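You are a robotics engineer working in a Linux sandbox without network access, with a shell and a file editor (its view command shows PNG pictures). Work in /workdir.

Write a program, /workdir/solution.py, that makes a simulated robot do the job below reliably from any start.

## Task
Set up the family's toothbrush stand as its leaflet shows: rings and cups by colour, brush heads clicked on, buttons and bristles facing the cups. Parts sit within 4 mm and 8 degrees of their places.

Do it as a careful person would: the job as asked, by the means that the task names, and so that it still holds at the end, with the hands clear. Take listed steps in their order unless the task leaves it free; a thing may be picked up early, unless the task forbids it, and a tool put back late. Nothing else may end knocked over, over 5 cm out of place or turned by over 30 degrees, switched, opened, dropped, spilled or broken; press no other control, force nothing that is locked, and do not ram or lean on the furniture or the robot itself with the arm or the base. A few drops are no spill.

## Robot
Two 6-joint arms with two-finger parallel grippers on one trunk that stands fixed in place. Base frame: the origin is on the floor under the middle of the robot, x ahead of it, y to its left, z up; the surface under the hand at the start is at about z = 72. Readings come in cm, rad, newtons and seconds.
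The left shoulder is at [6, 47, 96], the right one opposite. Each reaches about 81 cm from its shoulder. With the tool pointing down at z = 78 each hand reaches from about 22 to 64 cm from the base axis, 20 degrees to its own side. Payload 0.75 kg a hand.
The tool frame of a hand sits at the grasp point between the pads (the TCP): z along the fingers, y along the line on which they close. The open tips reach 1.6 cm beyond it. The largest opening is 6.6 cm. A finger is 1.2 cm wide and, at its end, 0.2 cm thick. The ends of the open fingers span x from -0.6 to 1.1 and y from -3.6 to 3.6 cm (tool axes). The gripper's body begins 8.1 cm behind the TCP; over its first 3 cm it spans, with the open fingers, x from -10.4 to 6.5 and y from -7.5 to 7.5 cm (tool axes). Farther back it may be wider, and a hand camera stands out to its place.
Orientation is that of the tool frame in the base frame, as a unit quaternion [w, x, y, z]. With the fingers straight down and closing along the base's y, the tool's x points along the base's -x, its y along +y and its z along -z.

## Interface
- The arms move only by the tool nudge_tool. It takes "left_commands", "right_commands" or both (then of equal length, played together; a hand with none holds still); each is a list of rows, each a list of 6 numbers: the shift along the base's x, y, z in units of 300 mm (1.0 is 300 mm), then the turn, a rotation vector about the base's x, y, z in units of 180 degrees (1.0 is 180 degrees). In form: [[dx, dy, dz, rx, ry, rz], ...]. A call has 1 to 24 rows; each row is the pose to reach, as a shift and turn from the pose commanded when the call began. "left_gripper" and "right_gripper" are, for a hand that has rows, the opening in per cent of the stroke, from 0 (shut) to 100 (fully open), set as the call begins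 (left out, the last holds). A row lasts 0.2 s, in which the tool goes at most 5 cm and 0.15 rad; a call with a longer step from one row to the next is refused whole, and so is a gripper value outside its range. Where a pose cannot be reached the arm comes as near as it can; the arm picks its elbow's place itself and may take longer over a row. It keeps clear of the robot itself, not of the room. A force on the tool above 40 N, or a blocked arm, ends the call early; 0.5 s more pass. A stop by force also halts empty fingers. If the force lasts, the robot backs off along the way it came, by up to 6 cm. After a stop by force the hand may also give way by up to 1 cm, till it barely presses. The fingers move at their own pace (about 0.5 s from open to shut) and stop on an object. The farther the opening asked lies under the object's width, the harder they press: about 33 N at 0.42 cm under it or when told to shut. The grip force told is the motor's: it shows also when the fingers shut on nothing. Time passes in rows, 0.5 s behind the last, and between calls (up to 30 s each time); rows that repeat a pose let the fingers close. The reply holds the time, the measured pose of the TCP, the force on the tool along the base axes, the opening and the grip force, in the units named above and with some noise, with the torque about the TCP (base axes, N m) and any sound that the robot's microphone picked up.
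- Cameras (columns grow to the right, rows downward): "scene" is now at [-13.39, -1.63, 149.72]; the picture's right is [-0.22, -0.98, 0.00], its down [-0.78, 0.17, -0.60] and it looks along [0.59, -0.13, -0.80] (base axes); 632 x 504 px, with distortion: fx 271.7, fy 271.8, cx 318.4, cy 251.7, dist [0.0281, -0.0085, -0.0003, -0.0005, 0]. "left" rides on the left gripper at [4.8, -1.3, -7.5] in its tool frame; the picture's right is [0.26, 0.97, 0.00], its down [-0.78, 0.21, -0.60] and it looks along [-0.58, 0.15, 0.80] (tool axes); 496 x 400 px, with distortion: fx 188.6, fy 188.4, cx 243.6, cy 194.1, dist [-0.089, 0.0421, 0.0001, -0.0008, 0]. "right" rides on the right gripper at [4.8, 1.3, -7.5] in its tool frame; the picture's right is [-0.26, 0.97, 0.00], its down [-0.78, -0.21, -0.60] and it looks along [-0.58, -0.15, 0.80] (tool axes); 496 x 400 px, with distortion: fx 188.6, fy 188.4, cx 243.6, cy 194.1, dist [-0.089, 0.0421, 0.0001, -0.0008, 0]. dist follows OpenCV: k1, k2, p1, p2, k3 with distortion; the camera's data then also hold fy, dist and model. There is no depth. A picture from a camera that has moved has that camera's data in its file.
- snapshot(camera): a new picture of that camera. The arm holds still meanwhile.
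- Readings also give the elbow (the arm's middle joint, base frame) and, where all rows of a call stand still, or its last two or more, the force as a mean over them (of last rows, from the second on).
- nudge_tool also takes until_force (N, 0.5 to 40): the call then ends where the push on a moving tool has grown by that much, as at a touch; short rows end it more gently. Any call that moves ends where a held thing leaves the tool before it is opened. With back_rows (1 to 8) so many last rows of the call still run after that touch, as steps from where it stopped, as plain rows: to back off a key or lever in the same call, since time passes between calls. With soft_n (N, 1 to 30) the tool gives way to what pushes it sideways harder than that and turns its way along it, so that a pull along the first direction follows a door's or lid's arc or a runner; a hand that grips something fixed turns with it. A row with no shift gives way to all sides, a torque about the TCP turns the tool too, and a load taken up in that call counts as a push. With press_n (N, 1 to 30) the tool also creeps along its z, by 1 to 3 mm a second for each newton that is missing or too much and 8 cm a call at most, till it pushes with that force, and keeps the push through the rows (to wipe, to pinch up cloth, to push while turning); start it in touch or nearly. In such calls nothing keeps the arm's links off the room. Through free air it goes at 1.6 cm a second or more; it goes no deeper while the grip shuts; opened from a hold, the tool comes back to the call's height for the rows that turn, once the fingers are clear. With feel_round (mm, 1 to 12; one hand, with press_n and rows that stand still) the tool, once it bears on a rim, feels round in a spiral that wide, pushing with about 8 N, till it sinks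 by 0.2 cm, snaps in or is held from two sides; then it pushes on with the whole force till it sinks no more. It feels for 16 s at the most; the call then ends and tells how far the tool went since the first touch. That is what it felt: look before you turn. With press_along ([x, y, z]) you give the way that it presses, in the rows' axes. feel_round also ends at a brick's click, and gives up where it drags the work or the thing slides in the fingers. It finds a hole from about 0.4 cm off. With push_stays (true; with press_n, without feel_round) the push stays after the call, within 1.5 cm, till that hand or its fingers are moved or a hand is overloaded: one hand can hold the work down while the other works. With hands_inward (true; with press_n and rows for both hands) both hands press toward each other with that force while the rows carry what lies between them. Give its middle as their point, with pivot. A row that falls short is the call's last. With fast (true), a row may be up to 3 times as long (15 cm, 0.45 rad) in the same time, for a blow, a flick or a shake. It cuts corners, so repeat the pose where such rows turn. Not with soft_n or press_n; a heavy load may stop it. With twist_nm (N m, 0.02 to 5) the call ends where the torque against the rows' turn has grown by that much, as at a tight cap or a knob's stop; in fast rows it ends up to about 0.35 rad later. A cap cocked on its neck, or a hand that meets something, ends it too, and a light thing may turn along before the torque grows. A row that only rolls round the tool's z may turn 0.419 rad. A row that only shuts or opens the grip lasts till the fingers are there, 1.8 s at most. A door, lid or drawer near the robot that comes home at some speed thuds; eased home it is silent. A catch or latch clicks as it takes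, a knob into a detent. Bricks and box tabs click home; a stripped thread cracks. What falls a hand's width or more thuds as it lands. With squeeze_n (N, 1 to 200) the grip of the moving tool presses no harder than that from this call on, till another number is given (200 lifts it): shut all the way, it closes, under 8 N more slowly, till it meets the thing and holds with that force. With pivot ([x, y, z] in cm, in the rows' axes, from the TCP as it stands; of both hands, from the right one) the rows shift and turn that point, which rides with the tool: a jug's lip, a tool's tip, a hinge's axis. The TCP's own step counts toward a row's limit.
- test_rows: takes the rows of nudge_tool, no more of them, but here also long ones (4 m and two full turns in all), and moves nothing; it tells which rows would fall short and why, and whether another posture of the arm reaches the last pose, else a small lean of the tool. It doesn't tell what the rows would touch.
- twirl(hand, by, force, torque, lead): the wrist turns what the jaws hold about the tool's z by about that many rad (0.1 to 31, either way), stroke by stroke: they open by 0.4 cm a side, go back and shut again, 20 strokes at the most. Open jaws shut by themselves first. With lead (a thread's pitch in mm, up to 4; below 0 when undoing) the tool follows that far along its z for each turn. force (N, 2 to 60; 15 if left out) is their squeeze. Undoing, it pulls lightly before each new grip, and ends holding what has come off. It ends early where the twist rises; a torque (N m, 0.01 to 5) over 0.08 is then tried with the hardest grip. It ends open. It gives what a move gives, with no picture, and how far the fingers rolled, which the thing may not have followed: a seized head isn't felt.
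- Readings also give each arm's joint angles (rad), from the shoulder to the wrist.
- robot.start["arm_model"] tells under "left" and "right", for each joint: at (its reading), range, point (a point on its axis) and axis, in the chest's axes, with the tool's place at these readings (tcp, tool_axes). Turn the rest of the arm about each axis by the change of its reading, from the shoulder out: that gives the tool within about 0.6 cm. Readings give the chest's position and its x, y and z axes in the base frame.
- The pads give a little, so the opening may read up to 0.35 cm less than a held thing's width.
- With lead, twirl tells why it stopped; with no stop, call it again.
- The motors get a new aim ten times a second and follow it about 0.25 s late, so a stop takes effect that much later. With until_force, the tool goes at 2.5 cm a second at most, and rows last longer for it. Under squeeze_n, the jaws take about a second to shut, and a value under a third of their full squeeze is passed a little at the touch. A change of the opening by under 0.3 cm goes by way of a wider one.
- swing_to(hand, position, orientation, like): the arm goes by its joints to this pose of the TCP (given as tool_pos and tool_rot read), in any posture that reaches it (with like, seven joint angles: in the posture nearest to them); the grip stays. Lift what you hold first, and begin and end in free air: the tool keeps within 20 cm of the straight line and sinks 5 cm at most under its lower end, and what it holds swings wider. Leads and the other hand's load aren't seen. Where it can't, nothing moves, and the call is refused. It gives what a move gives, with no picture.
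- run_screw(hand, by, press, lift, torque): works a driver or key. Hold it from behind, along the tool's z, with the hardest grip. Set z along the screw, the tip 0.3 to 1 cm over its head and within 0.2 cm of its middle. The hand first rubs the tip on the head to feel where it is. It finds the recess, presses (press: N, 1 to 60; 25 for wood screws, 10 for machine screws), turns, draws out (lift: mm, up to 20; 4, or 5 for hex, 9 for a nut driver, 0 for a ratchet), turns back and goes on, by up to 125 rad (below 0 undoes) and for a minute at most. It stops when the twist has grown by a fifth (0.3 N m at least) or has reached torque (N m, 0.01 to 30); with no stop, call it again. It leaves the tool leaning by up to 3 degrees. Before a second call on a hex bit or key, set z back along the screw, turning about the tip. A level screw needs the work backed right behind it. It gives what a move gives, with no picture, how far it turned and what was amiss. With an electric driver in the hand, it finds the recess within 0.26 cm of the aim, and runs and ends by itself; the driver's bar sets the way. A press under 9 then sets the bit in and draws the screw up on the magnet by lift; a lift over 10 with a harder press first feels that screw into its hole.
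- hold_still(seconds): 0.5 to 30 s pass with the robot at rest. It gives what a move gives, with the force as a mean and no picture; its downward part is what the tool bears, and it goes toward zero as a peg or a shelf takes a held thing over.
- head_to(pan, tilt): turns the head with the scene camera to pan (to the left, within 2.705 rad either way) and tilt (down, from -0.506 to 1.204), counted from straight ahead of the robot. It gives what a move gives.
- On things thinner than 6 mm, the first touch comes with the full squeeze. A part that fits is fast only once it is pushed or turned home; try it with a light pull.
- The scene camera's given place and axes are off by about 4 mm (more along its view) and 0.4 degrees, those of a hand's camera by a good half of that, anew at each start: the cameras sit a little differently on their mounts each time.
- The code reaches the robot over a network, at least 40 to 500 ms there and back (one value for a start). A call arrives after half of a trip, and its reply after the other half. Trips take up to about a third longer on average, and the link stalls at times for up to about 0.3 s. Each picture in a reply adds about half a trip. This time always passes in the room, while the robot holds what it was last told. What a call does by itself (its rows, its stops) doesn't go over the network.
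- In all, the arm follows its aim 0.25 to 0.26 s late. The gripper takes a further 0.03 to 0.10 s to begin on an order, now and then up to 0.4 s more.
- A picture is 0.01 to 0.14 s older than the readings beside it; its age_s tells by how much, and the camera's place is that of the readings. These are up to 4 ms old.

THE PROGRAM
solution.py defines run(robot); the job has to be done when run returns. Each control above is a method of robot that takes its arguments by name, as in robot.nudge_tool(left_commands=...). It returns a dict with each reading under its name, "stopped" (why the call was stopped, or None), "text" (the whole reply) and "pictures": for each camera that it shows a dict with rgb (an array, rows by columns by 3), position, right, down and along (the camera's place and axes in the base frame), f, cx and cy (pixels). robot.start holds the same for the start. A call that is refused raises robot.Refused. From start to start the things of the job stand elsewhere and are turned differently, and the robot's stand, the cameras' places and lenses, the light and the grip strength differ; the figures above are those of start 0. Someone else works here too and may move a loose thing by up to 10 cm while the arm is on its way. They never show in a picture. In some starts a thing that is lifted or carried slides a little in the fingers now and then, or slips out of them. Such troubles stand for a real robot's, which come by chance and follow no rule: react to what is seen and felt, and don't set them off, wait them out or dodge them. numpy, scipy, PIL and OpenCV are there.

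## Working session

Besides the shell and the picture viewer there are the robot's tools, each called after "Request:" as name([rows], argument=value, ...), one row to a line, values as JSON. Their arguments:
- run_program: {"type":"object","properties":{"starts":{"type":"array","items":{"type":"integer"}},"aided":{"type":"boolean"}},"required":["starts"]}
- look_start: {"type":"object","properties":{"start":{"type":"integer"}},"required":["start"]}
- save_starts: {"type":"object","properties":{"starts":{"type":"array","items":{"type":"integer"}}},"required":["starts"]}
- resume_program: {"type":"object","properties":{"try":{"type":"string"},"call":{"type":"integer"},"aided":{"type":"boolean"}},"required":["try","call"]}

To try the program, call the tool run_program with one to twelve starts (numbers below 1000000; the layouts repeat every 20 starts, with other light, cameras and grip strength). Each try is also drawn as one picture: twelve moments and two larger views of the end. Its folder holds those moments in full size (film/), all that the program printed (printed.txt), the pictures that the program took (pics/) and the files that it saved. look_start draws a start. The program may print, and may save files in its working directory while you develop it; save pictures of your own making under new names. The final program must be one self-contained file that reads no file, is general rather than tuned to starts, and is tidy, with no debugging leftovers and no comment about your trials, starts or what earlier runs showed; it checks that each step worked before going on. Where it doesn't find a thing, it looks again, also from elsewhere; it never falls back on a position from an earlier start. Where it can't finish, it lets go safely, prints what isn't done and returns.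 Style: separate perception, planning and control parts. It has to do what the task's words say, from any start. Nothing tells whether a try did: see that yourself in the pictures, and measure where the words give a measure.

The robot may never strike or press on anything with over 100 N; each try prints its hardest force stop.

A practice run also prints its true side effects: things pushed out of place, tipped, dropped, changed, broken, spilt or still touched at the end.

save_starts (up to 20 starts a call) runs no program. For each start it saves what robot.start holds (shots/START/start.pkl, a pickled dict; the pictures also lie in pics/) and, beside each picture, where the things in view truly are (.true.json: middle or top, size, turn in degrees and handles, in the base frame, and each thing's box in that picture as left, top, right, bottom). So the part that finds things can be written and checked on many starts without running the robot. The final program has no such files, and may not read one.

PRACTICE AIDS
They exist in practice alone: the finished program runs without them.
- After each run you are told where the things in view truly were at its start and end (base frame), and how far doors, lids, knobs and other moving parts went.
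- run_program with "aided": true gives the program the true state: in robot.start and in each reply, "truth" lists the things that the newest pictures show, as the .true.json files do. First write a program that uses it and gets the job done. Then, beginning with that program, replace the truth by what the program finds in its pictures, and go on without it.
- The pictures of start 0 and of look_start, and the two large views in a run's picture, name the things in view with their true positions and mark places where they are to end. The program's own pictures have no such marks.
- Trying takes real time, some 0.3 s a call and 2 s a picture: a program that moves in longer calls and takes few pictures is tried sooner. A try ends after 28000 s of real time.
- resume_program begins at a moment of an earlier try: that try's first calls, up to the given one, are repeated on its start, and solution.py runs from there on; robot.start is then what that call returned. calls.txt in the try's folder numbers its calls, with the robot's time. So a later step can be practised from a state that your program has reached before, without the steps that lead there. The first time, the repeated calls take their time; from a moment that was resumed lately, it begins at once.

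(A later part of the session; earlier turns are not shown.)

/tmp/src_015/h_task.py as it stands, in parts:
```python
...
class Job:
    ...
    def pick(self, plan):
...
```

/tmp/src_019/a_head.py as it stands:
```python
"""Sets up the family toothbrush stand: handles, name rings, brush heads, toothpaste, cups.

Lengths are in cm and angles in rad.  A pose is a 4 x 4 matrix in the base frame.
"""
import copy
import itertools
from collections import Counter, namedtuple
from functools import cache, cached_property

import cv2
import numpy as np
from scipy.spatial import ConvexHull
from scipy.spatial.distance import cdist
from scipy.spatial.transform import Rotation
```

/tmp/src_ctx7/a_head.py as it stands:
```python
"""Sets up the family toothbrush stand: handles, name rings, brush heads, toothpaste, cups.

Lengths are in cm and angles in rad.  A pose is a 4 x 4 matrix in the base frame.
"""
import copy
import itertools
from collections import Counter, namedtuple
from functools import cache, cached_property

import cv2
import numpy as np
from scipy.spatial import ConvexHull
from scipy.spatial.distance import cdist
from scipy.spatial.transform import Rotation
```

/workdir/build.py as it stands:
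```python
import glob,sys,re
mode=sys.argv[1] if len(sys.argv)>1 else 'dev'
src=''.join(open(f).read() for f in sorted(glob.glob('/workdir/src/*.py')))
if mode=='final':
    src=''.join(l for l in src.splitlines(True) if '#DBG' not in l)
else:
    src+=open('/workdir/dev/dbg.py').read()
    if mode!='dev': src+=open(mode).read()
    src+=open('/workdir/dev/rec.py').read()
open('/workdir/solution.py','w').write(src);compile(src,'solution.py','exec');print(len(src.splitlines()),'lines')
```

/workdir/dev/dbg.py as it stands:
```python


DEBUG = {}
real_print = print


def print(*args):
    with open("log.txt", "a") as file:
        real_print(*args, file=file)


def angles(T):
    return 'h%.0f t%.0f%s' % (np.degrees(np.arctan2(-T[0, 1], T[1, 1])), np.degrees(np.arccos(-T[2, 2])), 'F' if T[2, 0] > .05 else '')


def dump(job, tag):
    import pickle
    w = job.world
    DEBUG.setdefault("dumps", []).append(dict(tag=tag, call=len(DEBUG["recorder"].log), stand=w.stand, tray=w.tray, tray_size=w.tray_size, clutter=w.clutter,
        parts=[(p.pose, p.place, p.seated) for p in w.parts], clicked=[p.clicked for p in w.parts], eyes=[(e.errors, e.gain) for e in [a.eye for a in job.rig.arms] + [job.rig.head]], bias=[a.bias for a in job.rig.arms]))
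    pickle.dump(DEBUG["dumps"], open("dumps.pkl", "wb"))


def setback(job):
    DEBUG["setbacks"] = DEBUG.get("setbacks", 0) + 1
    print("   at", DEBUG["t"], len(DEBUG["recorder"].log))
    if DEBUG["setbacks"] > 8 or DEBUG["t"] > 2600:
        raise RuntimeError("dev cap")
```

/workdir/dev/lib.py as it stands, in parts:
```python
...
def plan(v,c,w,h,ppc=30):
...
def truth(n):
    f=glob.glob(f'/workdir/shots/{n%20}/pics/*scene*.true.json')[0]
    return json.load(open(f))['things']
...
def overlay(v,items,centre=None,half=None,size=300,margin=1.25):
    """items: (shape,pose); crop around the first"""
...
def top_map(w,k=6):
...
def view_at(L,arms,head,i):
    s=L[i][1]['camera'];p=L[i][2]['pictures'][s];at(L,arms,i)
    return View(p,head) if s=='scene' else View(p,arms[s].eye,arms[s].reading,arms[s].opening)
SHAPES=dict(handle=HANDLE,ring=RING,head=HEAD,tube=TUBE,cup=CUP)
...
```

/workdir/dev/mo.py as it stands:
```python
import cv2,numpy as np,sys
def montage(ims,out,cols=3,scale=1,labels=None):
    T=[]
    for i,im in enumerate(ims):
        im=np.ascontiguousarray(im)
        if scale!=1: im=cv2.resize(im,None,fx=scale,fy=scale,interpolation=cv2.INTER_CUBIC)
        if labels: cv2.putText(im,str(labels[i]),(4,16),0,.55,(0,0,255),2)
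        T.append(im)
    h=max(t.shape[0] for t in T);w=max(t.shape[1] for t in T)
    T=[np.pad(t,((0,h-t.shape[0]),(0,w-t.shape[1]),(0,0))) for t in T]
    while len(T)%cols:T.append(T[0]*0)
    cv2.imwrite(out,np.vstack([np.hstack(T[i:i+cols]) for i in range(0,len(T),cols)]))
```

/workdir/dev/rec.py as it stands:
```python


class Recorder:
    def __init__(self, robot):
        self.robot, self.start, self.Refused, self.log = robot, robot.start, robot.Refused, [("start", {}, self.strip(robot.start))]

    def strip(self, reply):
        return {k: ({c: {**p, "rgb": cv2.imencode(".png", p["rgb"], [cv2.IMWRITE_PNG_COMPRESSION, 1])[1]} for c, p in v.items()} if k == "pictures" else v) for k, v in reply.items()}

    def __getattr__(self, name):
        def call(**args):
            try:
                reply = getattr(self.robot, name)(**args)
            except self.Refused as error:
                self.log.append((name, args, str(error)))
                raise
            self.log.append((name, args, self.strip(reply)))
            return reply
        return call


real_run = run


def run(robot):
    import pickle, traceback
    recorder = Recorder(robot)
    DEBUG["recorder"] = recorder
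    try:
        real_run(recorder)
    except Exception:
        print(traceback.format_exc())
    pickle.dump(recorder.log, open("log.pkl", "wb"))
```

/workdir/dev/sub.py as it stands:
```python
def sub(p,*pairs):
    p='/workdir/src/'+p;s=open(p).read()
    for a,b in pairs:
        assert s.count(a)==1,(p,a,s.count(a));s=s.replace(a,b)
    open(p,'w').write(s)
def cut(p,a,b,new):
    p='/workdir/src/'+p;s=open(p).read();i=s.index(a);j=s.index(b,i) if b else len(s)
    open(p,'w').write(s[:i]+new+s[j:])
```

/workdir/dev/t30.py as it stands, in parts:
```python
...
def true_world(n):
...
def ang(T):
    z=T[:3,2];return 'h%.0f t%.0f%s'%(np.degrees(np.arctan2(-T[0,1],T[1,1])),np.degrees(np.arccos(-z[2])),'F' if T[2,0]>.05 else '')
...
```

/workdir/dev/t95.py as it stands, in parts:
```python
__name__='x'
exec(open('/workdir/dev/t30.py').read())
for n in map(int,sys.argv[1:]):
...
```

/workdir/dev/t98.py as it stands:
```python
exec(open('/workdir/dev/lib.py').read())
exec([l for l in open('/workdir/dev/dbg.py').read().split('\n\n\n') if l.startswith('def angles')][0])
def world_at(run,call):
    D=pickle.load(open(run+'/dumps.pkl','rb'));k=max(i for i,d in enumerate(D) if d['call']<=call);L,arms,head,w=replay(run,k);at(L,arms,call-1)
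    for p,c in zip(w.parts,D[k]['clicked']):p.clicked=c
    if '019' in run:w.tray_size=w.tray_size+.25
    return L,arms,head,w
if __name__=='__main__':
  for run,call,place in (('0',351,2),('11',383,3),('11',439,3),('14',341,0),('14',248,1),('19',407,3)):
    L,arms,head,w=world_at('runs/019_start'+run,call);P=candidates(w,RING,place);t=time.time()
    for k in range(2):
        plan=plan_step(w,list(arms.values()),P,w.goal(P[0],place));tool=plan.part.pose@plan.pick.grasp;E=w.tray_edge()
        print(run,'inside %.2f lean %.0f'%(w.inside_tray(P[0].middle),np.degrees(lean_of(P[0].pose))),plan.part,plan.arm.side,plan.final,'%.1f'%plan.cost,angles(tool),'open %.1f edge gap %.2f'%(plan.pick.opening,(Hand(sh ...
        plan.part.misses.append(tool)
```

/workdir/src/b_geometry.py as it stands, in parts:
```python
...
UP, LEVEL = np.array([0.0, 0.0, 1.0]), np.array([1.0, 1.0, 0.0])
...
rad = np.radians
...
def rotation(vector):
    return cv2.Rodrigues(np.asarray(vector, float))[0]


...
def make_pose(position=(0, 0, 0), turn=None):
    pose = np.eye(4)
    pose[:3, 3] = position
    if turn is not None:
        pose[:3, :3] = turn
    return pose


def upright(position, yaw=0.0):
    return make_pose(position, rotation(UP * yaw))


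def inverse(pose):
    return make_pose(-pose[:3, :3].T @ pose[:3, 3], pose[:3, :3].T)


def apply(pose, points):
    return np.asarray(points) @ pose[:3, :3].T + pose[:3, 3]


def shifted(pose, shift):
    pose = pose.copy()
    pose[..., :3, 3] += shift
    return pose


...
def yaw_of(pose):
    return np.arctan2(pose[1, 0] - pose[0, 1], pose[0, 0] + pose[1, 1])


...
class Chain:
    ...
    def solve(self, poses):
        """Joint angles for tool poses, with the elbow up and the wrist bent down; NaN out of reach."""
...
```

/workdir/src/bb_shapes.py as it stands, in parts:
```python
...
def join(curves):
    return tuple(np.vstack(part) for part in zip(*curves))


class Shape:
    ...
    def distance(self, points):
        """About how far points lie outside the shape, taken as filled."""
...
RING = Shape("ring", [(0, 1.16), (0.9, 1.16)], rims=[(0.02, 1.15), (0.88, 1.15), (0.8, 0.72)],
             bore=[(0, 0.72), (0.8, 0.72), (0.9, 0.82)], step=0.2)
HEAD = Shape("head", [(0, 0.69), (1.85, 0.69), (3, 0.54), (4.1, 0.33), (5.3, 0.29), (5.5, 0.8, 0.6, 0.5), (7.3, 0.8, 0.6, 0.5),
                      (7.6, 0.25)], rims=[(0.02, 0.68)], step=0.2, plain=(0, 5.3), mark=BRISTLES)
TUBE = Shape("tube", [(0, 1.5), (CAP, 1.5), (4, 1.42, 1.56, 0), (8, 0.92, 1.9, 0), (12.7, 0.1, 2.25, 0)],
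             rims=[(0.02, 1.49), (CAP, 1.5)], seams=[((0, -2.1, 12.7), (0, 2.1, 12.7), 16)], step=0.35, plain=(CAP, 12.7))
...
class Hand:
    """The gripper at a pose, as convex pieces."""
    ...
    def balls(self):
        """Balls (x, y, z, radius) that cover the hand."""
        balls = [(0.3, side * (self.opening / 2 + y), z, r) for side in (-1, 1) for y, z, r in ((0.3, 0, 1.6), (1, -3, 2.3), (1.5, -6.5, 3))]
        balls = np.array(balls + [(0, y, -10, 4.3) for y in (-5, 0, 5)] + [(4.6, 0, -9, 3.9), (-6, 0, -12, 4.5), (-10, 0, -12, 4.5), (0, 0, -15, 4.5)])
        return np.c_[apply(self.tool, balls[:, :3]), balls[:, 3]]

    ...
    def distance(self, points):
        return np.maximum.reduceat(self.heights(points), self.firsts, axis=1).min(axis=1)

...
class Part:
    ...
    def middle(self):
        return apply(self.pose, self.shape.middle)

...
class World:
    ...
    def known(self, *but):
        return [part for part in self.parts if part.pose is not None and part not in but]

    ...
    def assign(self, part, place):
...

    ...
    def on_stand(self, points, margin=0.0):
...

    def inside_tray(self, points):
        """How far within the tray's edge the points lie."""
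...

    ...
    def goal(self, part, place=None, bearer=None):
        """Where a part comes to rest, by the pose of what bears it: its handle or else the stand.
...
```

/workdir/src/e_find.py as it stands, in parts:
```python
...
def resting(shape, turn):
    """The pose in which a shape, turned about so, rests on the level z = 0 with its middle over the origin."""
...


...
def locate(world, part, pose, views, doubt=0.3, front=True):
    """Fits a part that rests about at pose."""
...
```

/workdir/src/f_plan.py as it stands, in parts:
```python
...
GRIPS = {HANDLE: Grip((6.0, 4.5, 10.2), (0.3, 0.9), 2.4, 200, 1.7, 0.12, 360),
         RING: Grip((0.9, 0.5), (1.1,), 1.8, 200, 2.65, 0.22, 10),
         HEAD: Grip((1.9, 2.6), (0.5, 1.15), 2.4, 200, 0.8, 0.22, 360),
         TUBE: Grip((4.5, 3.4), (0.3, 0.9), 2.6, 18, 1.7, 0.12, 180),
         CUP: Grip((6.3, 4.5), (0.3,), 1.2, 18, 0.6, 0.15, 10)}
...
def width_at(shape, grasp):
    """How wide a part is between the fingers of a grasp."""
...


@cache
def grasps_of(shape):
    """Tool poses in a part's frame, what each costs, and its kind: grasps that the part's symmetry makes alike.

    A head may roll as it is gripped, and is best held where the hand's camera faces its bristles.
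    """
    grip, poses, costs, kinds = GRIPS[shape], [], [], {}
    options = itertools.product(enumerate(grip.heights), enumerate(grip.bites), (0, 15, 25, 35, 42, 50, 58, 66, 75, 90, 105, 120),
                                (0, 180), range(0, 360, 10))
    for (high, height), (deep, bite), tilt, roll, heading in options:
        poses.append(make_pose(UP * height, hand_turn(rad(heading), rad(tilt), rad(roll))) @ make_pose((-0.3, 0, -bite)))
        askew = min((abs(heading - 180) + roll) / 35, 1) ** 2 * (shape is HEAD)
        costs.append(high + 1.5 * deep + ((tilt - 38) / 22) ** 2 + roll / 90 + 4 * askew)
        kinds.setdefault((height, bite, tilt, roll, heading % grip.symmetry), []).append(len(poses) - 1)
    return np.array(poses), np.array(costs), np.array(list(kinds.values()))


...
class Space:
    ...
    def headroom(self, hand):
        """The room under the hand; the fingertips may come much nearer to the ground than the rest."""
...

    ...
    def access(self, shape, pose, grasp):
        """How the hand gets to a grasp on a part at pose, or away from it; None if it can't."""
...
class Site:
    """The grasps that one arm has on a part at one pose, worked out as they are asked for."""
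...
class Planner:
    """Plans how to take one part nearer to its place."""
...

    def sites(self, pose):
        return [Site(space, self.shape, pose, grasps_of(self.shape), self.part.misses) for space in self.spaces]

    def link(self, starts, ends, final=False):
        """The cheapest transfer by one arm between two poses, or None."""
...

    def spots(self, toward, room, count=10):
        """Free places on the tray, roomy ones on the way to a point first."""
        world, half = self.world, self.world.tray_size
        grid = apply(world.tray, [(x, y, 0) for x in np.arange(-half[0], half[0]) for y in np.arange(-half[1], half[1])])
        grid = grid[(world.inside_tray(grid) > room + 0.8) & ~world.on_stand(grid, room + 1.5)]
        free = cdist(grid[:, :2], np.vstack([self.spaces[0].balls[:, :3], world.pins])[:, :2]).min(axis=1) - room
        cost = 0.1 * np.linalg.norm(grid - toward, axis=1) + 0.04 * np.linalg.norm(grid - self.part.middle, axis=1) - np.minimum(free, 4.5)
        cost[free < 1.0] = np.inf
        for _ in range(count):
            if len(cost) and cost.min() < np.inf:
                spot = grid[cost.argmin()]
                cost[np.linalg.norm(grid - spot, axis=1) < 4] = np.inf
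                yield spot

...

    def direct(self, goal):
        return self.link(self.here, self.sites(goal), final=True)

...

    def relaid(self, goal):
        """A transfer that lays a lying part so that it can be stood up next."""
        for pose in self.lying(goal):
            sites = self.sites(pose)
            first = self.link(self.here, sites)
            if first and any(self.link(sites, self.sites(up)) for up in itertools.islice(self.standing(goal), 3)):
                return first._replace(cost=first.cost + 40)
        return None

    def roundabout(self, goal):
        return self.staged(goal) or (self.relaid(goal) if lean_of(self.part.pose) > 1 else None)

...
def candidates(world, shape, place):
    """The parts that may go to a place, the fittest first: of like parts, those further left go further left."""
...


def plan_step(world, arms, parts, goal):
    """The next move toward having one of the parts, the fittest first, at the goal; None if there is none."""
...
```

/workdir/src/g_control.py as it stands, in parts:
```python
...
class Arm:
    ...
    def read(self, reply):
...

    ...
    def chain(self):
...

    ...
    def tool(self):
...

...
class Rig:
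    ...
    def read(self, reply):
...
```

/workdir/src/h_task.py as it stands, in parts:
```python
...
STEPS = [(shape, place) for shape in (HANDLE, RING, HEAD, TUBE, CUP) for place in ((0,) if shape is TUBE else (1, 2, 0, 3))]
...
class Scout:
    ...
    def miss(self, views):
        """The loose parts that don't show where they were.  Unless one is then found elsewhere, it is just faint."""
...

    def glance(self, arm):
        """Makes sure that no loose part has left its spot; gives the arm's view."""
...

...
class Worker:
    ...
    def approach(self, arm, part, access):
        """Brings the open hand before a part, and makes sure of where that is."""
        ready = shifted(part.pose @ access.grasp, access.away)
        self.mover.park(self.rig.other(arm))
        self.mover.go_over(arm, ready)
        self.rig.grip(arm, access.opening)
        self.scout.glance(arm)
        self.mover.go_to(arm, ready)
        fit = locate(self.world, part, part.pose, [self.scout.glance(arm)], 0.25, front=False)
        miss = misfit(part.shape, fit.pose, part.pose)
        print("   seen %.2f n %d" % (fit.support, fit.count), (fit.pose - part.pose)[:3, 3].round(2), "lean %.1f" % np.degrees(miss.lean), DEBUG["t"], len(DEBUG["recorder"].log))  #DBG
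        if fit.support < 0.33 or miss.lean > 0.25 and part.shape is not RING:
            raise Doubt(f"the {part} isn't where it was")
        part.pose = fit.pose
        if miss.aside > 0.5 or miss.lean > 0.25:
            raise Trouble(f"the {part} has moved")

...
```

```bash
cd /workdir && export OMP_NUM_THREADS=1 OPENBLAS_NUM_THREADS=1 && sed -n 140,200p dev/lib.py && cat > dev/t99.py <<'E'
exec(open('/workdir/dev/t98.py').read().split("if __name__")[0])
ims=[]
for run,call in (('4',910),('5',695),('11',793),('8',607)):
    L,arms,head,w=world_at('runs/019_start'+run,call)
    k=max(i for i in range(call) if L[i][0]=='snapshot' and L[i][1]['camera']!='scene')
    v=view_at(L,arms,head,k);tip=apply(v.tool,(0,0,4))
    T=[t for t in L[k][2]['truth'] if 'head' in t['name']];print(run,k,[(np.round(t['centre'],1),t['yaw']) for t in T])
    p=min((p for p in w.known() if p.shape is HEAD),key=lambda p:np.linalg.norm(p.middle-tip))
    t=min(T,key=lambda t:np.linalg.norm(np.array(t['centre'])-p.middle))
    f=locate(w,p,p.pose,[v],.25,front=False);print(f.support,np.degrees(yaw_of(p.pose)))
    ims+=[overlay(v,[(HEAD,f.pose)],size=400)]
cv2.imwrite('/tmp/a.png',np.hstack(ims))
E
python3 dev/t99.py
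```

```text
    return im
def replay(path,k=0):
    """log, arms with the calibration of dump k, world of dump k"""
    L=load(path);st=L[0][2];arms={s:Arm(s,st) for s in SIDES};head=Eye(st['pictures']['scene'])
    D=pickle.load(open(path+'/dumps.pkl','rb'));d=D[k]
    for eye,(e,g) in zip([arms['left'].eye,arms['right'].eye,head],d['eyes']):eye.correct(e);eye.gain=g
    w=World();w.stand,w.tray,w.tray_size,w.clutter=d['stand'],d['tray'],d['tray_size'],d['clutter']
    for p,(pose,place,seated) in zip(w.parts,d['parts']):p.pose,p.place,p.seated=pose,place,seated
    for a,b in zip(arms.values(),d['bias']):a.bias=b
    return L,arms,head,w
def at(L,arms,i):
    while not isinstance(L[i][2],dict) or 'left_joint angles' not in L[i][2]: i-=1
    for a in arms.values():a.read(L[i][2])
def view_at(L,arms,head,i):
    s=L[i][1]['camera'];p=L[i][2]['pictures'][s];at(L,arms,i)
    return View(p,head) if s=='scene' else View(p,arms[s].eye,arms[s].reading,arms[s].opening)
SHAPES=dict(handle=HANDLE,ring=RING,head=HEAD,tube=TUBE,cup=CUP)
def _shape(k):return SHAPES[k]
Shape.__reduce__=lambda s:(_shape,(s.kind,))
4 908 [(array([56.8, -4.2, 90. ]), -92.0), (array([56.9,  6.1, 90. ]), -91.0), (array([33.5, -6.7, 76.7]), 120.0), (array([56.8, 13.3, 90. ]), -87.0)]
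0.2792975715830127 46.86750641689185
5 693 [(array([43.3,  1.6, 76.7]), -120.0), (array([43.3, -5.6, 76.7]), -70.0), (array([ 43.4, -12.7,  76.7]), -40.0), (array([ 43.3, -19.4,  76.7]), -100.0)]
0.3222408937476672 150.48155843620086
11 791 [(array([38.3, 21.6, 76.7]), -120.0), (array([56.9, 16.2, 90. ]), -86.0), (array([56.9,  5.8, 90. ]), -96.0)]
0.36792954720108734 147.861185209434
8 605 [(array([43.3, 16.6, 76.7]), -120.0), (array([61.9, 11.2, 90. ]), -87.0), (array([43.4,  2.3, 76.7]), -40.0)]
0.39604448626165356 -131.67455095822604
```

View /tmp/a.png

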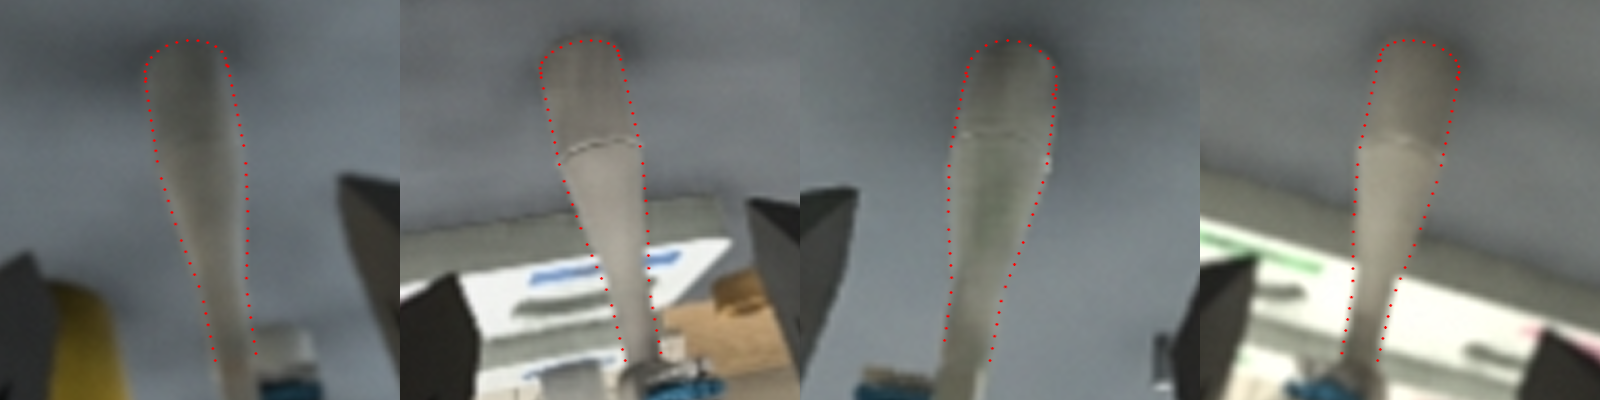

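```bash
cd /workdir && export OMP_NUM_THREADS=1 OPENBLAS_NUM_THREADS=1 && python3 - <<'E'
exec(open('/workdir/dev/sub.py').read())
sub('h_task.py',
("[self.scout.glance(arm)], 0.25, front=False)","[self.scout.glance(arm)], 0.15 if part.seated else 0.25, front=False)"),
("if fit.support < 0.33 or miss.lean > 0.25 and part.shape is not RING:","if fit.support < 0.25 or miss.lean > 0.25 and part.shape is not RING:"))
E
cat > dev/t100.py <<'E'
exec(open('/workdir/dev/t98.py').read().split("if __name__")[0])
L,arms,head,w=world_at('runs/019_start14',756)
p=[p for p in w.parts if p.shape is TUBE][0];print(p.pose,p.middle)
print([t for t in truth(14) if 'tube' in t['name']])
a=top_map(w)
L,arms,head,w=world_at('runs/019_start19',860)
cv2.imwrite('/tmp/a.png',np.hstack([a,top_map(w)]))
for p in w.known():
    if p.shape is HEAD:print(p.seated,p.pose)
E
python3 dev/t100.py; grep -n "tube" runs/019_start14/log.txt | cut -c1-150 | tail -12; ls runs/019_start14 runs/019_start14/film | head -40
```

```text
[[ -0.133   0.009   0.991  65.798]
 [ -0.084   0.996  -0.021 -19.36 ]
 [ -0.988  -0.086  -0.132  73.875]
 [  0.      0.      0.      1.   ]] [ 72.091 -19.492  73.039]
[{'name': 'orange toothpaste tube', 'centre': [71.5, -19.8, 73.0], 'size': [4.5, 3.0, 12.7], 'yaw': 89.0, 'tilt': 98, 'foot_top_z': [70.6, 75.5], 'box': [334, 204, 346, 222]}]
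False [[ 0.118 -0.99   0.08  53.95 ]
 [-0.042 -0.085 -0.995 31.364]
 [ 0.992  0.114 -0.051 73.211]
 [ 0.     0.     0.     1.   ]]
True [[-1.     0.018  0.    56.979]
 [-0.018 -1.     0.    11.47 ]
 [ 0.     0.     1.    85.826]
 [ 0.     0.     0.     1.   ]]
True [[-1.     0.004  0.    56.929]
 [-0.004 -1.     0.    18.67 ]
 [ 0.     0.     1.    85.826]
 [ 0.     0.     0.     1.   ]]
True [[-1.     0.007  0.    57.051]
 [-0.007 -1.     0.     1.17 ]
 [ 0.     0.     1.    85.826]
 [ 0.     0.     0.     1.   ]]
21:  cand orange tube 0.38 sup 0.54 mark 0.00 n 917 lean 98 [ 65.8 -19.4  73.9]
22:  cand orange tube 0.55 sup 0.32 mark 0.00 n 646 lean 5 [57.3  6.4 72.7]
337:Setback: no grasp is found for the orange tube.
339:Setback: no grasp is found for the orange tube.
341:Setback: no grasp is found for the orange tube.
343:Setback: no grasp is found for the orange tube.
345:Setback: no grasp is found for the orange tube.
347:Setback: no grasp is found for the orange tube.
349:Setback: no grasp is found for the orange tube.
360:<run_path>.Doubt: no grasp is found for the orange tube
runs/019_start14:
calls.txt
dumps.pkl
film
film.png
log.pkl
log.txt
pics
printed.txt
solution.py

runs/019_start14/film:
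00_0s.png
01_104s.png
02_254s.png
03_430s.png
04_636s.png
05_794s.png
06_994s.png
07_1258s.png
08_1387s.png
09_1511s.png
10_1779s.png
11_1917s.png
```

View /tmp/a.png

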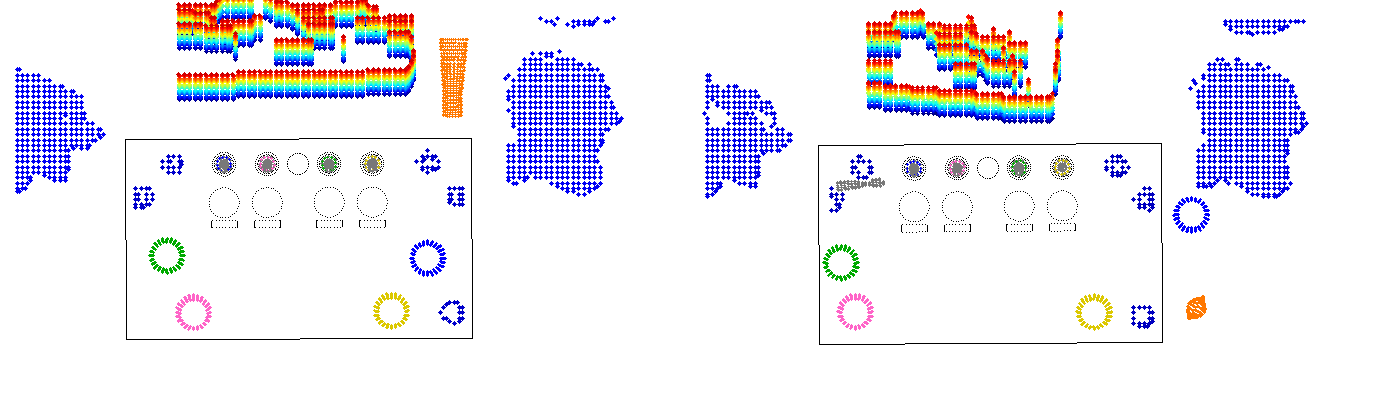

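```bash
cd /workdir && grep -h "^Setback" runs/01[3-9]_start*/log.txt | sed 's/blue \|pink \|green \|yellow \|orange //' | sort | uniq -c | sort -rn; grep -l "slipped" runs/*/log.txt; ls runs | tr '\n' ' '
```

```text
      8 Setback: the ring wasn't gripped.
      8 Setback: no grasp is found for the head.
      7 Setback: no grasp is found for the tube.
      5 Setback: a head isn't found.
      4 Setback: the head has moved.
      4 Setback: the handle has moved.
      4 Setback: the arm was stopped: out of reach.
      3 Setback: a ring isn't found.
      2 Setback: there is no room to put the head down.
      2 Setback: the ring isn't seen where it was.
      2 Setback: the head isn't where it was.
      2 Setback: the head isn't seen in its place.
      2 Setback: the head doesn't go into its place.
      2 Setback: the handle doesn't go into its place.
      1 Setback: the tube isn't seen where it was put.
      1 Setback: the ring isn't where it was.
      1 Setback: the ring doesn't go into its place.
      1 Setback: the head isn't seen where it was.
      1 Setback: the handle isn't where it was.
      1 Setback: the handle can't be gripped in its place.
      1 Setback: the arm was stopped: stopped in row 14 (left hand): the force on the tool passed its limit at 40 N (the readings are from after the stop); the commanded pose is now the measured one.
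002_start1 003_start0 004_start0 004_start5 004_start6 004_start8 005_start0 006_start0 006_start5 007_start0 007_start11 007_start14 007_start6 008_start11 008_start14 009_start2 010_start2 011_start1 011_start13 011_start14 011_start17 011_start3 011_start5 011_start7 011_start9 012_start0 012_start1 012_start2 012_start7 013_start2 014_start2 015_start0 015_start1 015_start10 015_start2 015_start3 015_start7 016_start0 017_start0 017_start1 017_start7 018_start11 018_start13 018_start14 018_start25 018_start4 018_start46 019_start0 019_start11 019_start14 019_start19 019_start2 019_start4 019_start5 019_start8 
```

```bash
cd /workdir; grep -h "   held" runs/01[89]_start*/log.txt | python3 -c "
import sys,re,numpy as np
R=[]
for l in sys.stdin:
    m=re.findall(r'\[(.*?)\]',l);R.append([float(x) for x in (m[0]+' '+m[1]).split()])
R=np.array(R);n=np.linalg.norm(R[:,:3],axis=1);print(len(R),np.percentile(n,[50,90,99,100]),(n>.5).sum(),(np.abs(R[:,4])>6).sum())
"
```

```text
627 [0.11445523 0.30801197 0.69925449 1.14699608] 22 8
```

```bash
cd /workdir && export OMP_NUM_THREADS=1 OPENBLAS_NUM_THREADS=1 && python3 - <<'E'
exec(open('/workdir/dev/sub.py').read())
sub('a_head.py',("from scipy.spatial import ConvexHull","from scipy.spatial import ConvexHull, KDTree"))
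sub('f_plan.py',
('''def grasps_of(shape):
    """Tool poses in a part's frame, what each costs, and its kind: grasps that the part's symmetry makes alike.

    A head may roll as it is gripped, and is best held where the hand's camera faces its bristles.
    """
    grip, poses, costs, kinds = GRIPS[shape], [], [], {}
    options = itertools.product(enumerate(grip.heights), enumerate(grip.bites), (0, 15, 25, 35, 42, 50, 58, 66, 75, 90, 105, 120),
                                (0, 180), range(0, 360, 10))
    for (high, height), (deep, bite), tilt, roll, heading in options:
''','''def grasps_of(shape, anyhow=False):
    """Tool poses in a part's frame, what each costs, and its kind: grasps that the part's symmetry makes alike.

    A head may roll as it is gripped, and is best held where the hand's camera faces its bristles.
    anyhow: the wider choice that will do for shifting a lying part.
    """
    grip, poses, costs, kinds = GRIPS[shape], [], [], {}
    heights = shape.height * np.array([0.35, 0.45, 0.25, 0.55, 0.12]) if anyhow else grip.heights
    tilts = range(30, 160, 12) if anyhow else (0, 15, 25, 35, 42, 50, 58, 66, 75, 90, 105, 120)
    options = itertools.product(enumerate(heights), enumerate(grip.bites), tilts, (0, 180), range(0, 360, 10))
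    for (high, height), (deep, bite), tilt, roll, heading in options:
'''),
('''        askew = min((abs(heading - 180) + roll) / 35, 1) ** 2 * (shape is HEAD)
        costs.append(high + 1.5 * deep + ((tilt - 38) / 22) ** 2 + roll / 90 + 4 * askew)
''','''        askew = min((abs(heading - 180) + roll) / 35, 1) ** 2 * (shape is HEAD and not anyhow)
        costs.append(high + 1.5 * deep + ((tilt - (90 if anyhow else 38)) / 22) ** 2 + roll / 90 + 4 * askew)
'''),
('''    def sites(self, pose):
        return [Site(space, self.shape, pose, grasps_of(self.shape), self.part.misses) for space in self.spaces]
''','''    def sites(self, pose, anyhow=False):
        return [Site(space, self.shape, pose, grasps_of(self.shape, anyhow), self.part.misses) for space in self.spaces]
'''))
cut('f_plan.py','    def spots(self, toward','    def direct(self','''    def spots(self, toward, pose, count):
        """Free places on the tray for the part in a pose about the origin, roomy ones on the way to a point first."""
        world, half, room = self.world, self.world.tray_size, self.shape.radius
        grid = apply(world.tray, [(x, y, 0) for x in np.arange(-half[0], half[0]) for y in np.arange(-half[1], half[1])])
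        spines = grid[:, None] + apply(pose, np.linspace(0 * UP, self.shape.height * UP, 6)) * LEVEL
        things = KDTree(np.vstack([self.spaces[0].balls[:, :3], world.pins])[:, :2])
        free = things.query(spines[..., :2])[0].min(axis=1) - room
        cost = 0.1 * np.linalg.norm(grid - toward, axis=1) + 0.04 * np.linalg.norm(grid - self.part.middle, axis=1) - np.minimum(free, 4.5)
        cost[(free < 1.0) | ((world.inside_tray(spines) < room + 0.8) | world.on_stand(spines, room + 1.5)).any(axis=1)] = np.inf
        for _ in range(count):
            if cost.min() < np.inf:
                spot = grid[cost.argmin()]
                cost[np.linalg.norm(grid - spot, axis=1) < 4] = np.inf
                yield spot

    def standing(self, goal):
        """Poses in which the part may be stood on the tray, turned as nearly as at its goal as can be."""
        spots = list(self.spots(goal[:3, 3], make_pose(), 10))
        for yaw in sorted(range(-180, 180, 40), key=abs) if GRIPS[self.shape].symmetry > 10 else [0]:
            for spot in spots[:10 if abs(yaw) < 30 else 4]:
                yield upright(spot, yaw_of(goal) + rad(yaw))

    def lying(self, goal):
        """Poses in which the part may be laid on the tray, as it lies now but turned about the vertical."""
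        axis = inverse(self.world.tray)[:3, :3] @ self.part.pose[:3, 2]
        for bearing in (90, -90, 60, -60, 120, -120, 30, -30, 0, 150, -150):
            pose = resting(self.shape, rotation(UP * (rad(bearing) - np.arctan2(axis[1], axis[0]))) @ self.part.pose[:3, :3])
            yield from (shifted(pose, spot) for spot in self.spots(goal[:3, 3], pose, 4))

''')
cut('f_plan.py','    def relaid(self','    def roundabout(','''    def relaid(self, goal):
        """A transfer that lays a lying part so that it can be stood up next."""
        here, ups = self.sites(self.part.pose, True), [self.sites(up) for up in itertools.islice(self.standing(goal), 0, None, 4)]
        for pose in self.lying(goal):
            first, sites = self.link(here, self.sites(pose, True)), self.sites(pose)
            if first and any(self.link(sites, up) for up in ups):
                return first._replace(cost=first.cost + 40)
        return None

''')
E
cat > dev/t100.py <<'E'
exec(open('/workdir/dev/t98.py').read().split("if __name__")[0])
for run,call,shape,place in (('14',756,TUBE,0),('19',860,HEAD,3)):
    L,arms,head,w=world_at('runs/019_start'+run,call)
    if shape is HEAD:w.pins=np.array([[38.4,y+5,72.9] for y in (11.6,4.4,-2.7,-9.4)])
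    else:w.pins=np.array([[38.4,y+5,72.9] for y in (11.6,4.4,-2.7,-9.4)])
    for k in range(4):
        P=candidates(w,shape,place);t=time.time();plan=plan_step(w,list(arms.values()),P,w.goal(P[0],place))
        if not plan:print(run,'none','%.0fs'%(time.time()-t));break
        print(run,plan.part,plan.arm.side,plan.final,'%.1f'%plan.cost,angles(plan.part.pose@plan.pick.grasp),angles(plan.goal@plan.place.grasp),'h %.1f'%apply(plan.pick.grasp,(.3,0,.6))[2],plan.goal[:3,3].round(1),plan.goal[:3,2].round(1),'%.0fs'%(time.time()-t))
        plan.part.pose=plan.goal
        if plan.final:break
E
python3 dev/t100.py
```

```text
14 orange tube right False 56.7 h-3 t32 h88 t32 h 1.3 [42.6 -2.  74.8] [-0.   1.  -0.1] 6s
14 orange tube left True 7.5 h91 t32F h0 t66 h 4.6 [57.7  6.3 73.5] [0. 0. 1.] 1s
19 none 112s
```

```bash
cd /workdir && export OMP_NUM_THREADS=1 OPENBLAS_NUM_THREADS=1 && python3 - <<'E'
exec(open('/workdir/dev/sub.py').read())
sub('f_plan.py',
('''        askew = min((abs(heading - 180) + roll) / 35, 1) ** 2 * (shape is HEAD and not anyhow)
        costs.append(high + 1.5 * deep + ((tilt - (90 if anyhow else 38)) / 22) ** 2 + roll / 90 + 4 * askew)
''','''        askew = min((abs(heading - 180) + roll) / 35, 1) ** 2 * (shape is HEAD)
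        costs.append(high + 1.5 * deep + roll / 90 + (2 * high if anyhow else ((tilt - 38) / 22) ** 2 + 4 * askew))
'''))
E
cat > dev/t101.py <<'E'
exec(open('/workdir/dev/t98.py').read().split("if __name__")[0])
L,arms,head,w=world_at('runs/019_start19',860)
P=candidates(w,HEAD,3);pl=Planner(w,list(arms.values()),P[0]);S=pl.sites(P[0].pose,True)[0]
print(np.isfinite(S.costs).sum())
for i in np.argsort(S.costs)[:np.isfinite(S.costs).sum():4][:40]:
    g=S.grasps[i];tool=S.pose@g;width=width_at(HEAD,g);h=Hand(tool,width+1);q=S.space.chain.solve(tool)
    print(angles(tool),'h %.1f'%apply(g,(.3,0,.6))[2],'slant %.2f'%tool[2,1],'head %.2f balls %.2f self %.2f'%(S.space.headroom(h),(h.distance(S.space.balls[:,:3])-S.space.balls[:,3]).min(),Hand(tool,width).distance(P[0].cloud).min()),S.space.access(HEAD,S.pose,g) is not None)
E
python3 dev/t101.py; python3 dev/t100.py 2>&1 | head -2
```

```text
760
h-86 t21 h 2.7 slant 0.06 head -4.96 balls -0.43 self -0.06 False
h-86 t45 h 2.7 slant 0.06 head -4.77 balls -0.51 self -0.14 False
h-86 t15F h 2.6 slant 0.06 head -5.26 balls -1.70 self -0.03 False
h-86 t5F h 2.7 slant 0.06 head -0.47 balls -1.53 self -0.03 False
h94 t33F h 2.7 slant -0.06 head -6.01 balls -0.31 self -0.09 False
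h-85 t7F h 2.7 slant -0.11 head -4.77 balls -2.93 self -0.02 False
h-85 t34 h 2.3 slant -0.11 head -2.22 balls -0.34 self -0.03 False
h-86 t16 h 2.7 slant 0.23 head -5.79 balls -0.50 self -0.03 False
h-86 t33 h 3.5 slant 0.06 head -5.21 balls -0.65 self -0.15 False
h-86 t20F h 2.6 slant 0.23 head -6.47 balls -0.55 self -0.03 False
h-85 t57 h 2.7 slant -0.11 head -4.61 balls -0.55 self -0.13 False
h-86 t57 h 2.2 slant 0.06 head -2.13 balls -0.51 self -0.04 False
h-85 t7F h 2.7 slant -0.11 head -0.90 balls -2.94 self -0.02 False
h95 t7 h 2.7 slant 0.11 head -4.68 balls -0.44 self -0.02 False
h-86 t16 h 2.5 slant 0.23 head -2.04 balls -0.50 self -0.03 False
h94 t57F h 2.7 slant -0.06 head -5.72 balls -1.60 self -0.14 False
h95 t22F h 2.4 slant 0.11 head -2.39 balls -0.15 self -0.08 False
h-86 t20F h 2.8 slant 0.23 head -2.74 balls -0.55 self -0.08 False
h-85 t57 h 2.2 slant -0.11 head -2.57 balls -0.40 self -0.03 False
h-86 t58 h 2.7 slant 0.23 head -5.40 balls -0.96 self -0.14 False
h94 t35F h 2.7 slant -0.23 head -7.19 balls -0.39 self -0.09 False
h-86 t45 h 3.0 slant 0.06 head -2.25 balls -0.55 self -0.07 False
h94 t5 h 3.4 slant -0.06 head -4.44 balls -0.65 self -0.10 False
h95 t45F h 2.3 slant 0.11 head -3.76 balls -1.87 self -0.03 False
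h-86 t14F h 3.4 slant 0.23 head -5.61 balls -0.70 self -0.10 False
h94 t57F h 2.2 slant -0.06 head -4.18 balls -1.78 self -0.04 False
h-86 t15F h 3.5 slant 0.06 head -1.68 balls -1.66 self -0.10 False
h-86 t35 h 3.5 slant 0.23 head -6.26 balls -0.70 self -0.16 False
h94 t21F h 3.2 slant -0.06 head -2.17 balls -0.60 self -0.05 False
h-86 t30F h 2.9 slant 0.23 head -3.59 balls -0.92 self -0.08 False
h-85 t45 h 3.0 slant -0.11 head -2.66 balls -0.46 self -0.07 False
h94 t33F h 3.1 slant -0.06 head -2.94 balls -0.60 self -0.10 False
h94 t27 h 2.9 slant -0.06 head -1.54 balls -1.59 self -0.08 False
h94 t25F h 2.4 slant -0.23 head -3.25 balls -0.24 self -0.07 False
h94 t47F h 2.3 slant -0.23 head -4.63 balls -1.73 self -0.04 False
h-86 t21 h 1.7 slant 0.06 head -1.12 balls -0.14 self 0.01 False
h-85 t22 h 1.9 slant -0.11 head -5.20 balls -0.15 self 0.02 False
h95 t45F h 3.5 slant 0.11 head -6.59 balls -1.87 self -0.12 False
h95 t7 h 3.4 slant 0.11 head -4.81 balls -0.56 self -0.10 False
h-85 t47 h 2.7 slant -0.28 head -6.25 balls -0.29 self -0.14 False
14 orange tube right False 61.6 h-3 t42 h88 t42 h 3.0 [42.6 -2.  74.8] [-0.   1.  -0.1] 5s
14 orange tube left True 7.5 h91 t32F h0 t66 h 4.6 [57.7  6.3 73.5] [0. 0. 1.] 1s
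```

```bash
cd /workdir && export OMP_NUM_THREADS=1 OPENBLAS_NUM_THREADS=1 && sed -i 's/HEAD: Grip((1.9, 2.6), (0.5, 1.15),/HEAD: Grip((1.9, 2.6), (0.5, 1.15, 1.35),/' src/f_plan.py && cat > dev/t102.py <<'E'
exec(open('/workdir/dev/t30.py').read().split("if __name__")[0])
shape=SHAPES[sys.argv[1]]
for seed in range(int(sys.argv[2]),int(sys.argv[3])):
    r=np.random.default_rng(seed);n=[0,1,2,5,6,7,10,12][seed%8];w=true_world(n);w.pins=np.array([p.pose[:3,3] for p in w.known() if p.shape is HEAD])
    steps=[s for s in STEPS if s[0] is shape];step=steps[r.integers(len(steps))]
    for s in STEPS[:STEPS.index(step)]:
        p=candidates(w,*s)[0];w.assign(p,s[1]);p.clicked=p.shape is HEAD;p.pose=w.goal(p);p.seated=True
    p=candidates(w,*step)[0];w.assign(p,step[1])
    while True:
        roll=r.choice([0,180,100,-100]) if shape is HEAD else r.choice([0,180]) if shape is TUBE else r.uniform(0,360)
        spot=apply(w.tray,np.r_[r.uniform(-1,1,2)*w.tray_size,0])
        p.pose=shifted(resting(shape,rotation(UP*r.uniform(0,6.3))@rotation([0,-np.pi/2,0])@rotation(UP*rad(roll))),spot)
        o=np.vstack([q.cloud for q in w.known(p)]+[w.clutter])
        if w.inside_tray(p.cloud).min()>.3 and not w.on_stand(p.cloud,.2).any() and p.distance(o).min()>.2:break
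    out=[];t0=time.time();info='%d %s%d at %s axis %.0f roll %.0f:'%(seed,shape.kind,step[1],p.middle[:2].round(0),np.degrees(np.arctan2(p.pose[1,2],p.pose[0,2])),roll)
    for leg in range(5):
        tr=plan_step(w,arms,[p],w.goal(p))
        if not tr:out.append('NONE');break
        out.append('%s%s%s %.0f %s>%s'%('' if tr.part is p else '['+str(tr.part)+']',tr.arm.side[0],'' if tr.final else '*',tr.cost,ang(tr.part.pose@tr.pick.grasp),ang(tr.goal@tr.place.grasp)));tr.part.pose=tr.goal
        if tr.final:break
    print(info,' | '.join(out),'%.0fs'%(time.time()-t0),flush=True)
E
(timeout 550 python3 dev/t102.py head 0 16 > /tmp/o1.txt 2>&1 &); timeout 550 python3 dev/t102.py handle 0 12; cat /tmp/o1.txt
```

```text
0 handle3 at [33. 11.] axis 78 roll 89: l* 57 h78 t11>h90 t11 | l* 11 h-90 t33>h80 t58F | r 1 h30 t25>h50 t25 26s
1 handle2 at [38. 16.] axis 10 roll 283: l* 13 h10 t24F>h60 t66 | r 3 h40 t42>h60 t42 3s
2 handle3 at [ 47. -19.] axis -24 roll 237: r* 8 h156 t33>h-70 t58F | r 1 h-10 t35>h10 t35 3s
3 handle3 at [49. 11.] axis 168 roll 107: l* 60 h168 t12F>h-120 t12F | r* 11 h-120 t24F>h-50 t66 | r 1 h110 t35>h50 t35 21s
4 handle0 at [ 50. -10.] axis -0 roll 339: [orange tube]l* 3 h-98 t35>h60 t35 | r* 57 h-0 t37>h90 t37 | l* 12 h-90 t26>h-170 t66F | l 1 h-80 t25>h-60 t25 58s
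5 handle0 at [40. -4.] axis 111 roll 157: l* 12 h-69 t32>h40 t58F | l 3 h20 t35>h-0 t35 5s
6 handle2 at [38. 17.] axis 119 roll 206: [head]l* 11 h-140 t25>h-130 t25 | l* 65 h-61 t24F>h120 t24F | l* 13 h-60 t32F>h50 t58 | l 6 h-130 t50>h-30 t50 61s
7 handle3 at [45. 21.] axis 51 roll 317: l* 11 h-129 t48>h-160 t42F | r 1 h30 t25>h50 t25 6s
8 handle0 at [39. 17.] axis 134 roll 355: l* 52 h134 t15>h90 t15 | l* 10 h90 t16F>h30 t75 | l 1 h20 t35>h-0 t35 13s
9 handle2 at [ 37. -18.] axis 97 roll 214: r* 14 h97 t16F>h120 t75 | r 2 h30 t35>h50 t35 5s
10 handle3 at [34. -9.] axis -80 roll 198: r* 46 h100 t8>h-90 t8 | r* 16 h-90 t17>h-70 t75F | r 1 h-50 t35>h10 t35 13s
11 handle1 at [43.  4.] axis -2 roll 6: l* 47 h-2 t14>h-90 t14 | r* 11 h-90 t25F>h-20 t66 | r 3 h10 t42>h30 t42 32s
0 head3 at [39. -5.] axis 141 roll 180: r* 15 h141 t34F>h160 t50 | r 1 h-10 t25>h10 t25 15s
1 head2 at [42. 20.] axis -32 roll 0: [green cup]l* 0 h64 t35>h-110 t35 | l* 43 h-32 t4F>h90 t4F | l* 17 h-90 t52>h80 t42F | l 6 h-120 t58>h-20 t58 124s
2 head3 at [38. 19.] axis -147 roll 180: l* 42 h-147 t6F>h90 t6F | l* 13 h-90 t49>h20 t35F | r 1 h30 t25>h10 t25 11s
3 head3 at [41.  8.] axis 30 roll 0: l* 46 h30 t20>h-90 t20 | r 12 h90 t36>h180 t58F 27s
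4 head0 at [40. 28.] axis -117 roll 180: l* 13 h63 t49>h-20 t35F | l 2 h-0 t35>h20 t35 4s
5 head0 at [46.  1.] axis -164 roll -100: l* 49 h-164 t10>h90 t10 | l* 16 h-90 t55>h-100 t35F | l 1 h-10 t42>h10 t42 18s
6 head2 at [39. -7.] axis -45 roll 100: r* 43 h-45 t12>h90 t12 | l* 19 h-90 t48>h60 t42F | r 6 h30 t35>h50 t35 15s
7 head3 at [37. -2.] axis 2 roll 180: r* 18 h2 t18F>h-40 t66 | r 2 h130 t35>h-10 t35 8s
8 head0 at [41. -3.] axis -45 roll 100: r* 45 h-45 t12>h90 t12 | l 12 h-90 t40>h80 t50F 11s
```

```bash
cd /workdir && cat /tmp/o1.txt | tail -8; pgrep -af t102; python3 build.py dev; git -C /workdir status 2>/dev/null | head -3; grep -n "bites\|1.35" src/f_plan.py | head
```

```text
6 head2 at [39. -7.] axis -45 roll 100: r* 43 h-45 t12>h90 t12 | l* 19 h-90 t48>h60 t42F | r 6 h30 t35>h50 t35 15s
7 head3 at [37. -2.] axis 2 roll 180: r* 18 h2 t18F>h-40 t66 | r 2 h130 t35>h-10 t35 8s
8 head0 at [41. -3.] axis -45 roll 100: r* 45 h-45 t12>h90 t12 | l 12 h-90 t40>h80 t50F 11s
9 head2 at [38.  7.] axis 101 roll -100: l* 42 h101 t0>h-90 t0 | r 17 h90 t18>h-90 t75F 22s
10 head3 at [37.  7.] axis -60 roll 100: l* 43 h-60 t0>h90 t0 | l* 14 h-90 t48>h60 t42F | r 1 h-10 t25>h10 t25 9s
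11 head1 at [41.  8.] axis 133 roll -100: l* 46 h-47 t0>h90 t0 | r* 18 h90 t48>h-100 t42F | r 4 h-0 t50>h20 t50 25s
12 head0 at [36. 21.] axis -138 roll 100: l 10 h42 t40>h80 t50F 1s
13 head3 at [36.  2.] axis 115 roll 180: l* 16 h115 t26F>h-120 t58 | r 4 h80 t42>h20 t42 3s
2486 lines
7:# heights: where on its axis a part is held, best first.  bites: how far along the fingers that point lies.
10:Grip = namedtuple("Grip", "heights bites spare squeeze depth leeway symmetry")
13:         HEAD: Grip((1.9, 2.6), (0.5, 1.15, 1.35), 2.4, 200, 0.8, 0.22, 360),
72:    options = itertools.product(enumerate(heights), enumerate(grip.bites), tilts, (0, 180), range(0, 360, 10))
```

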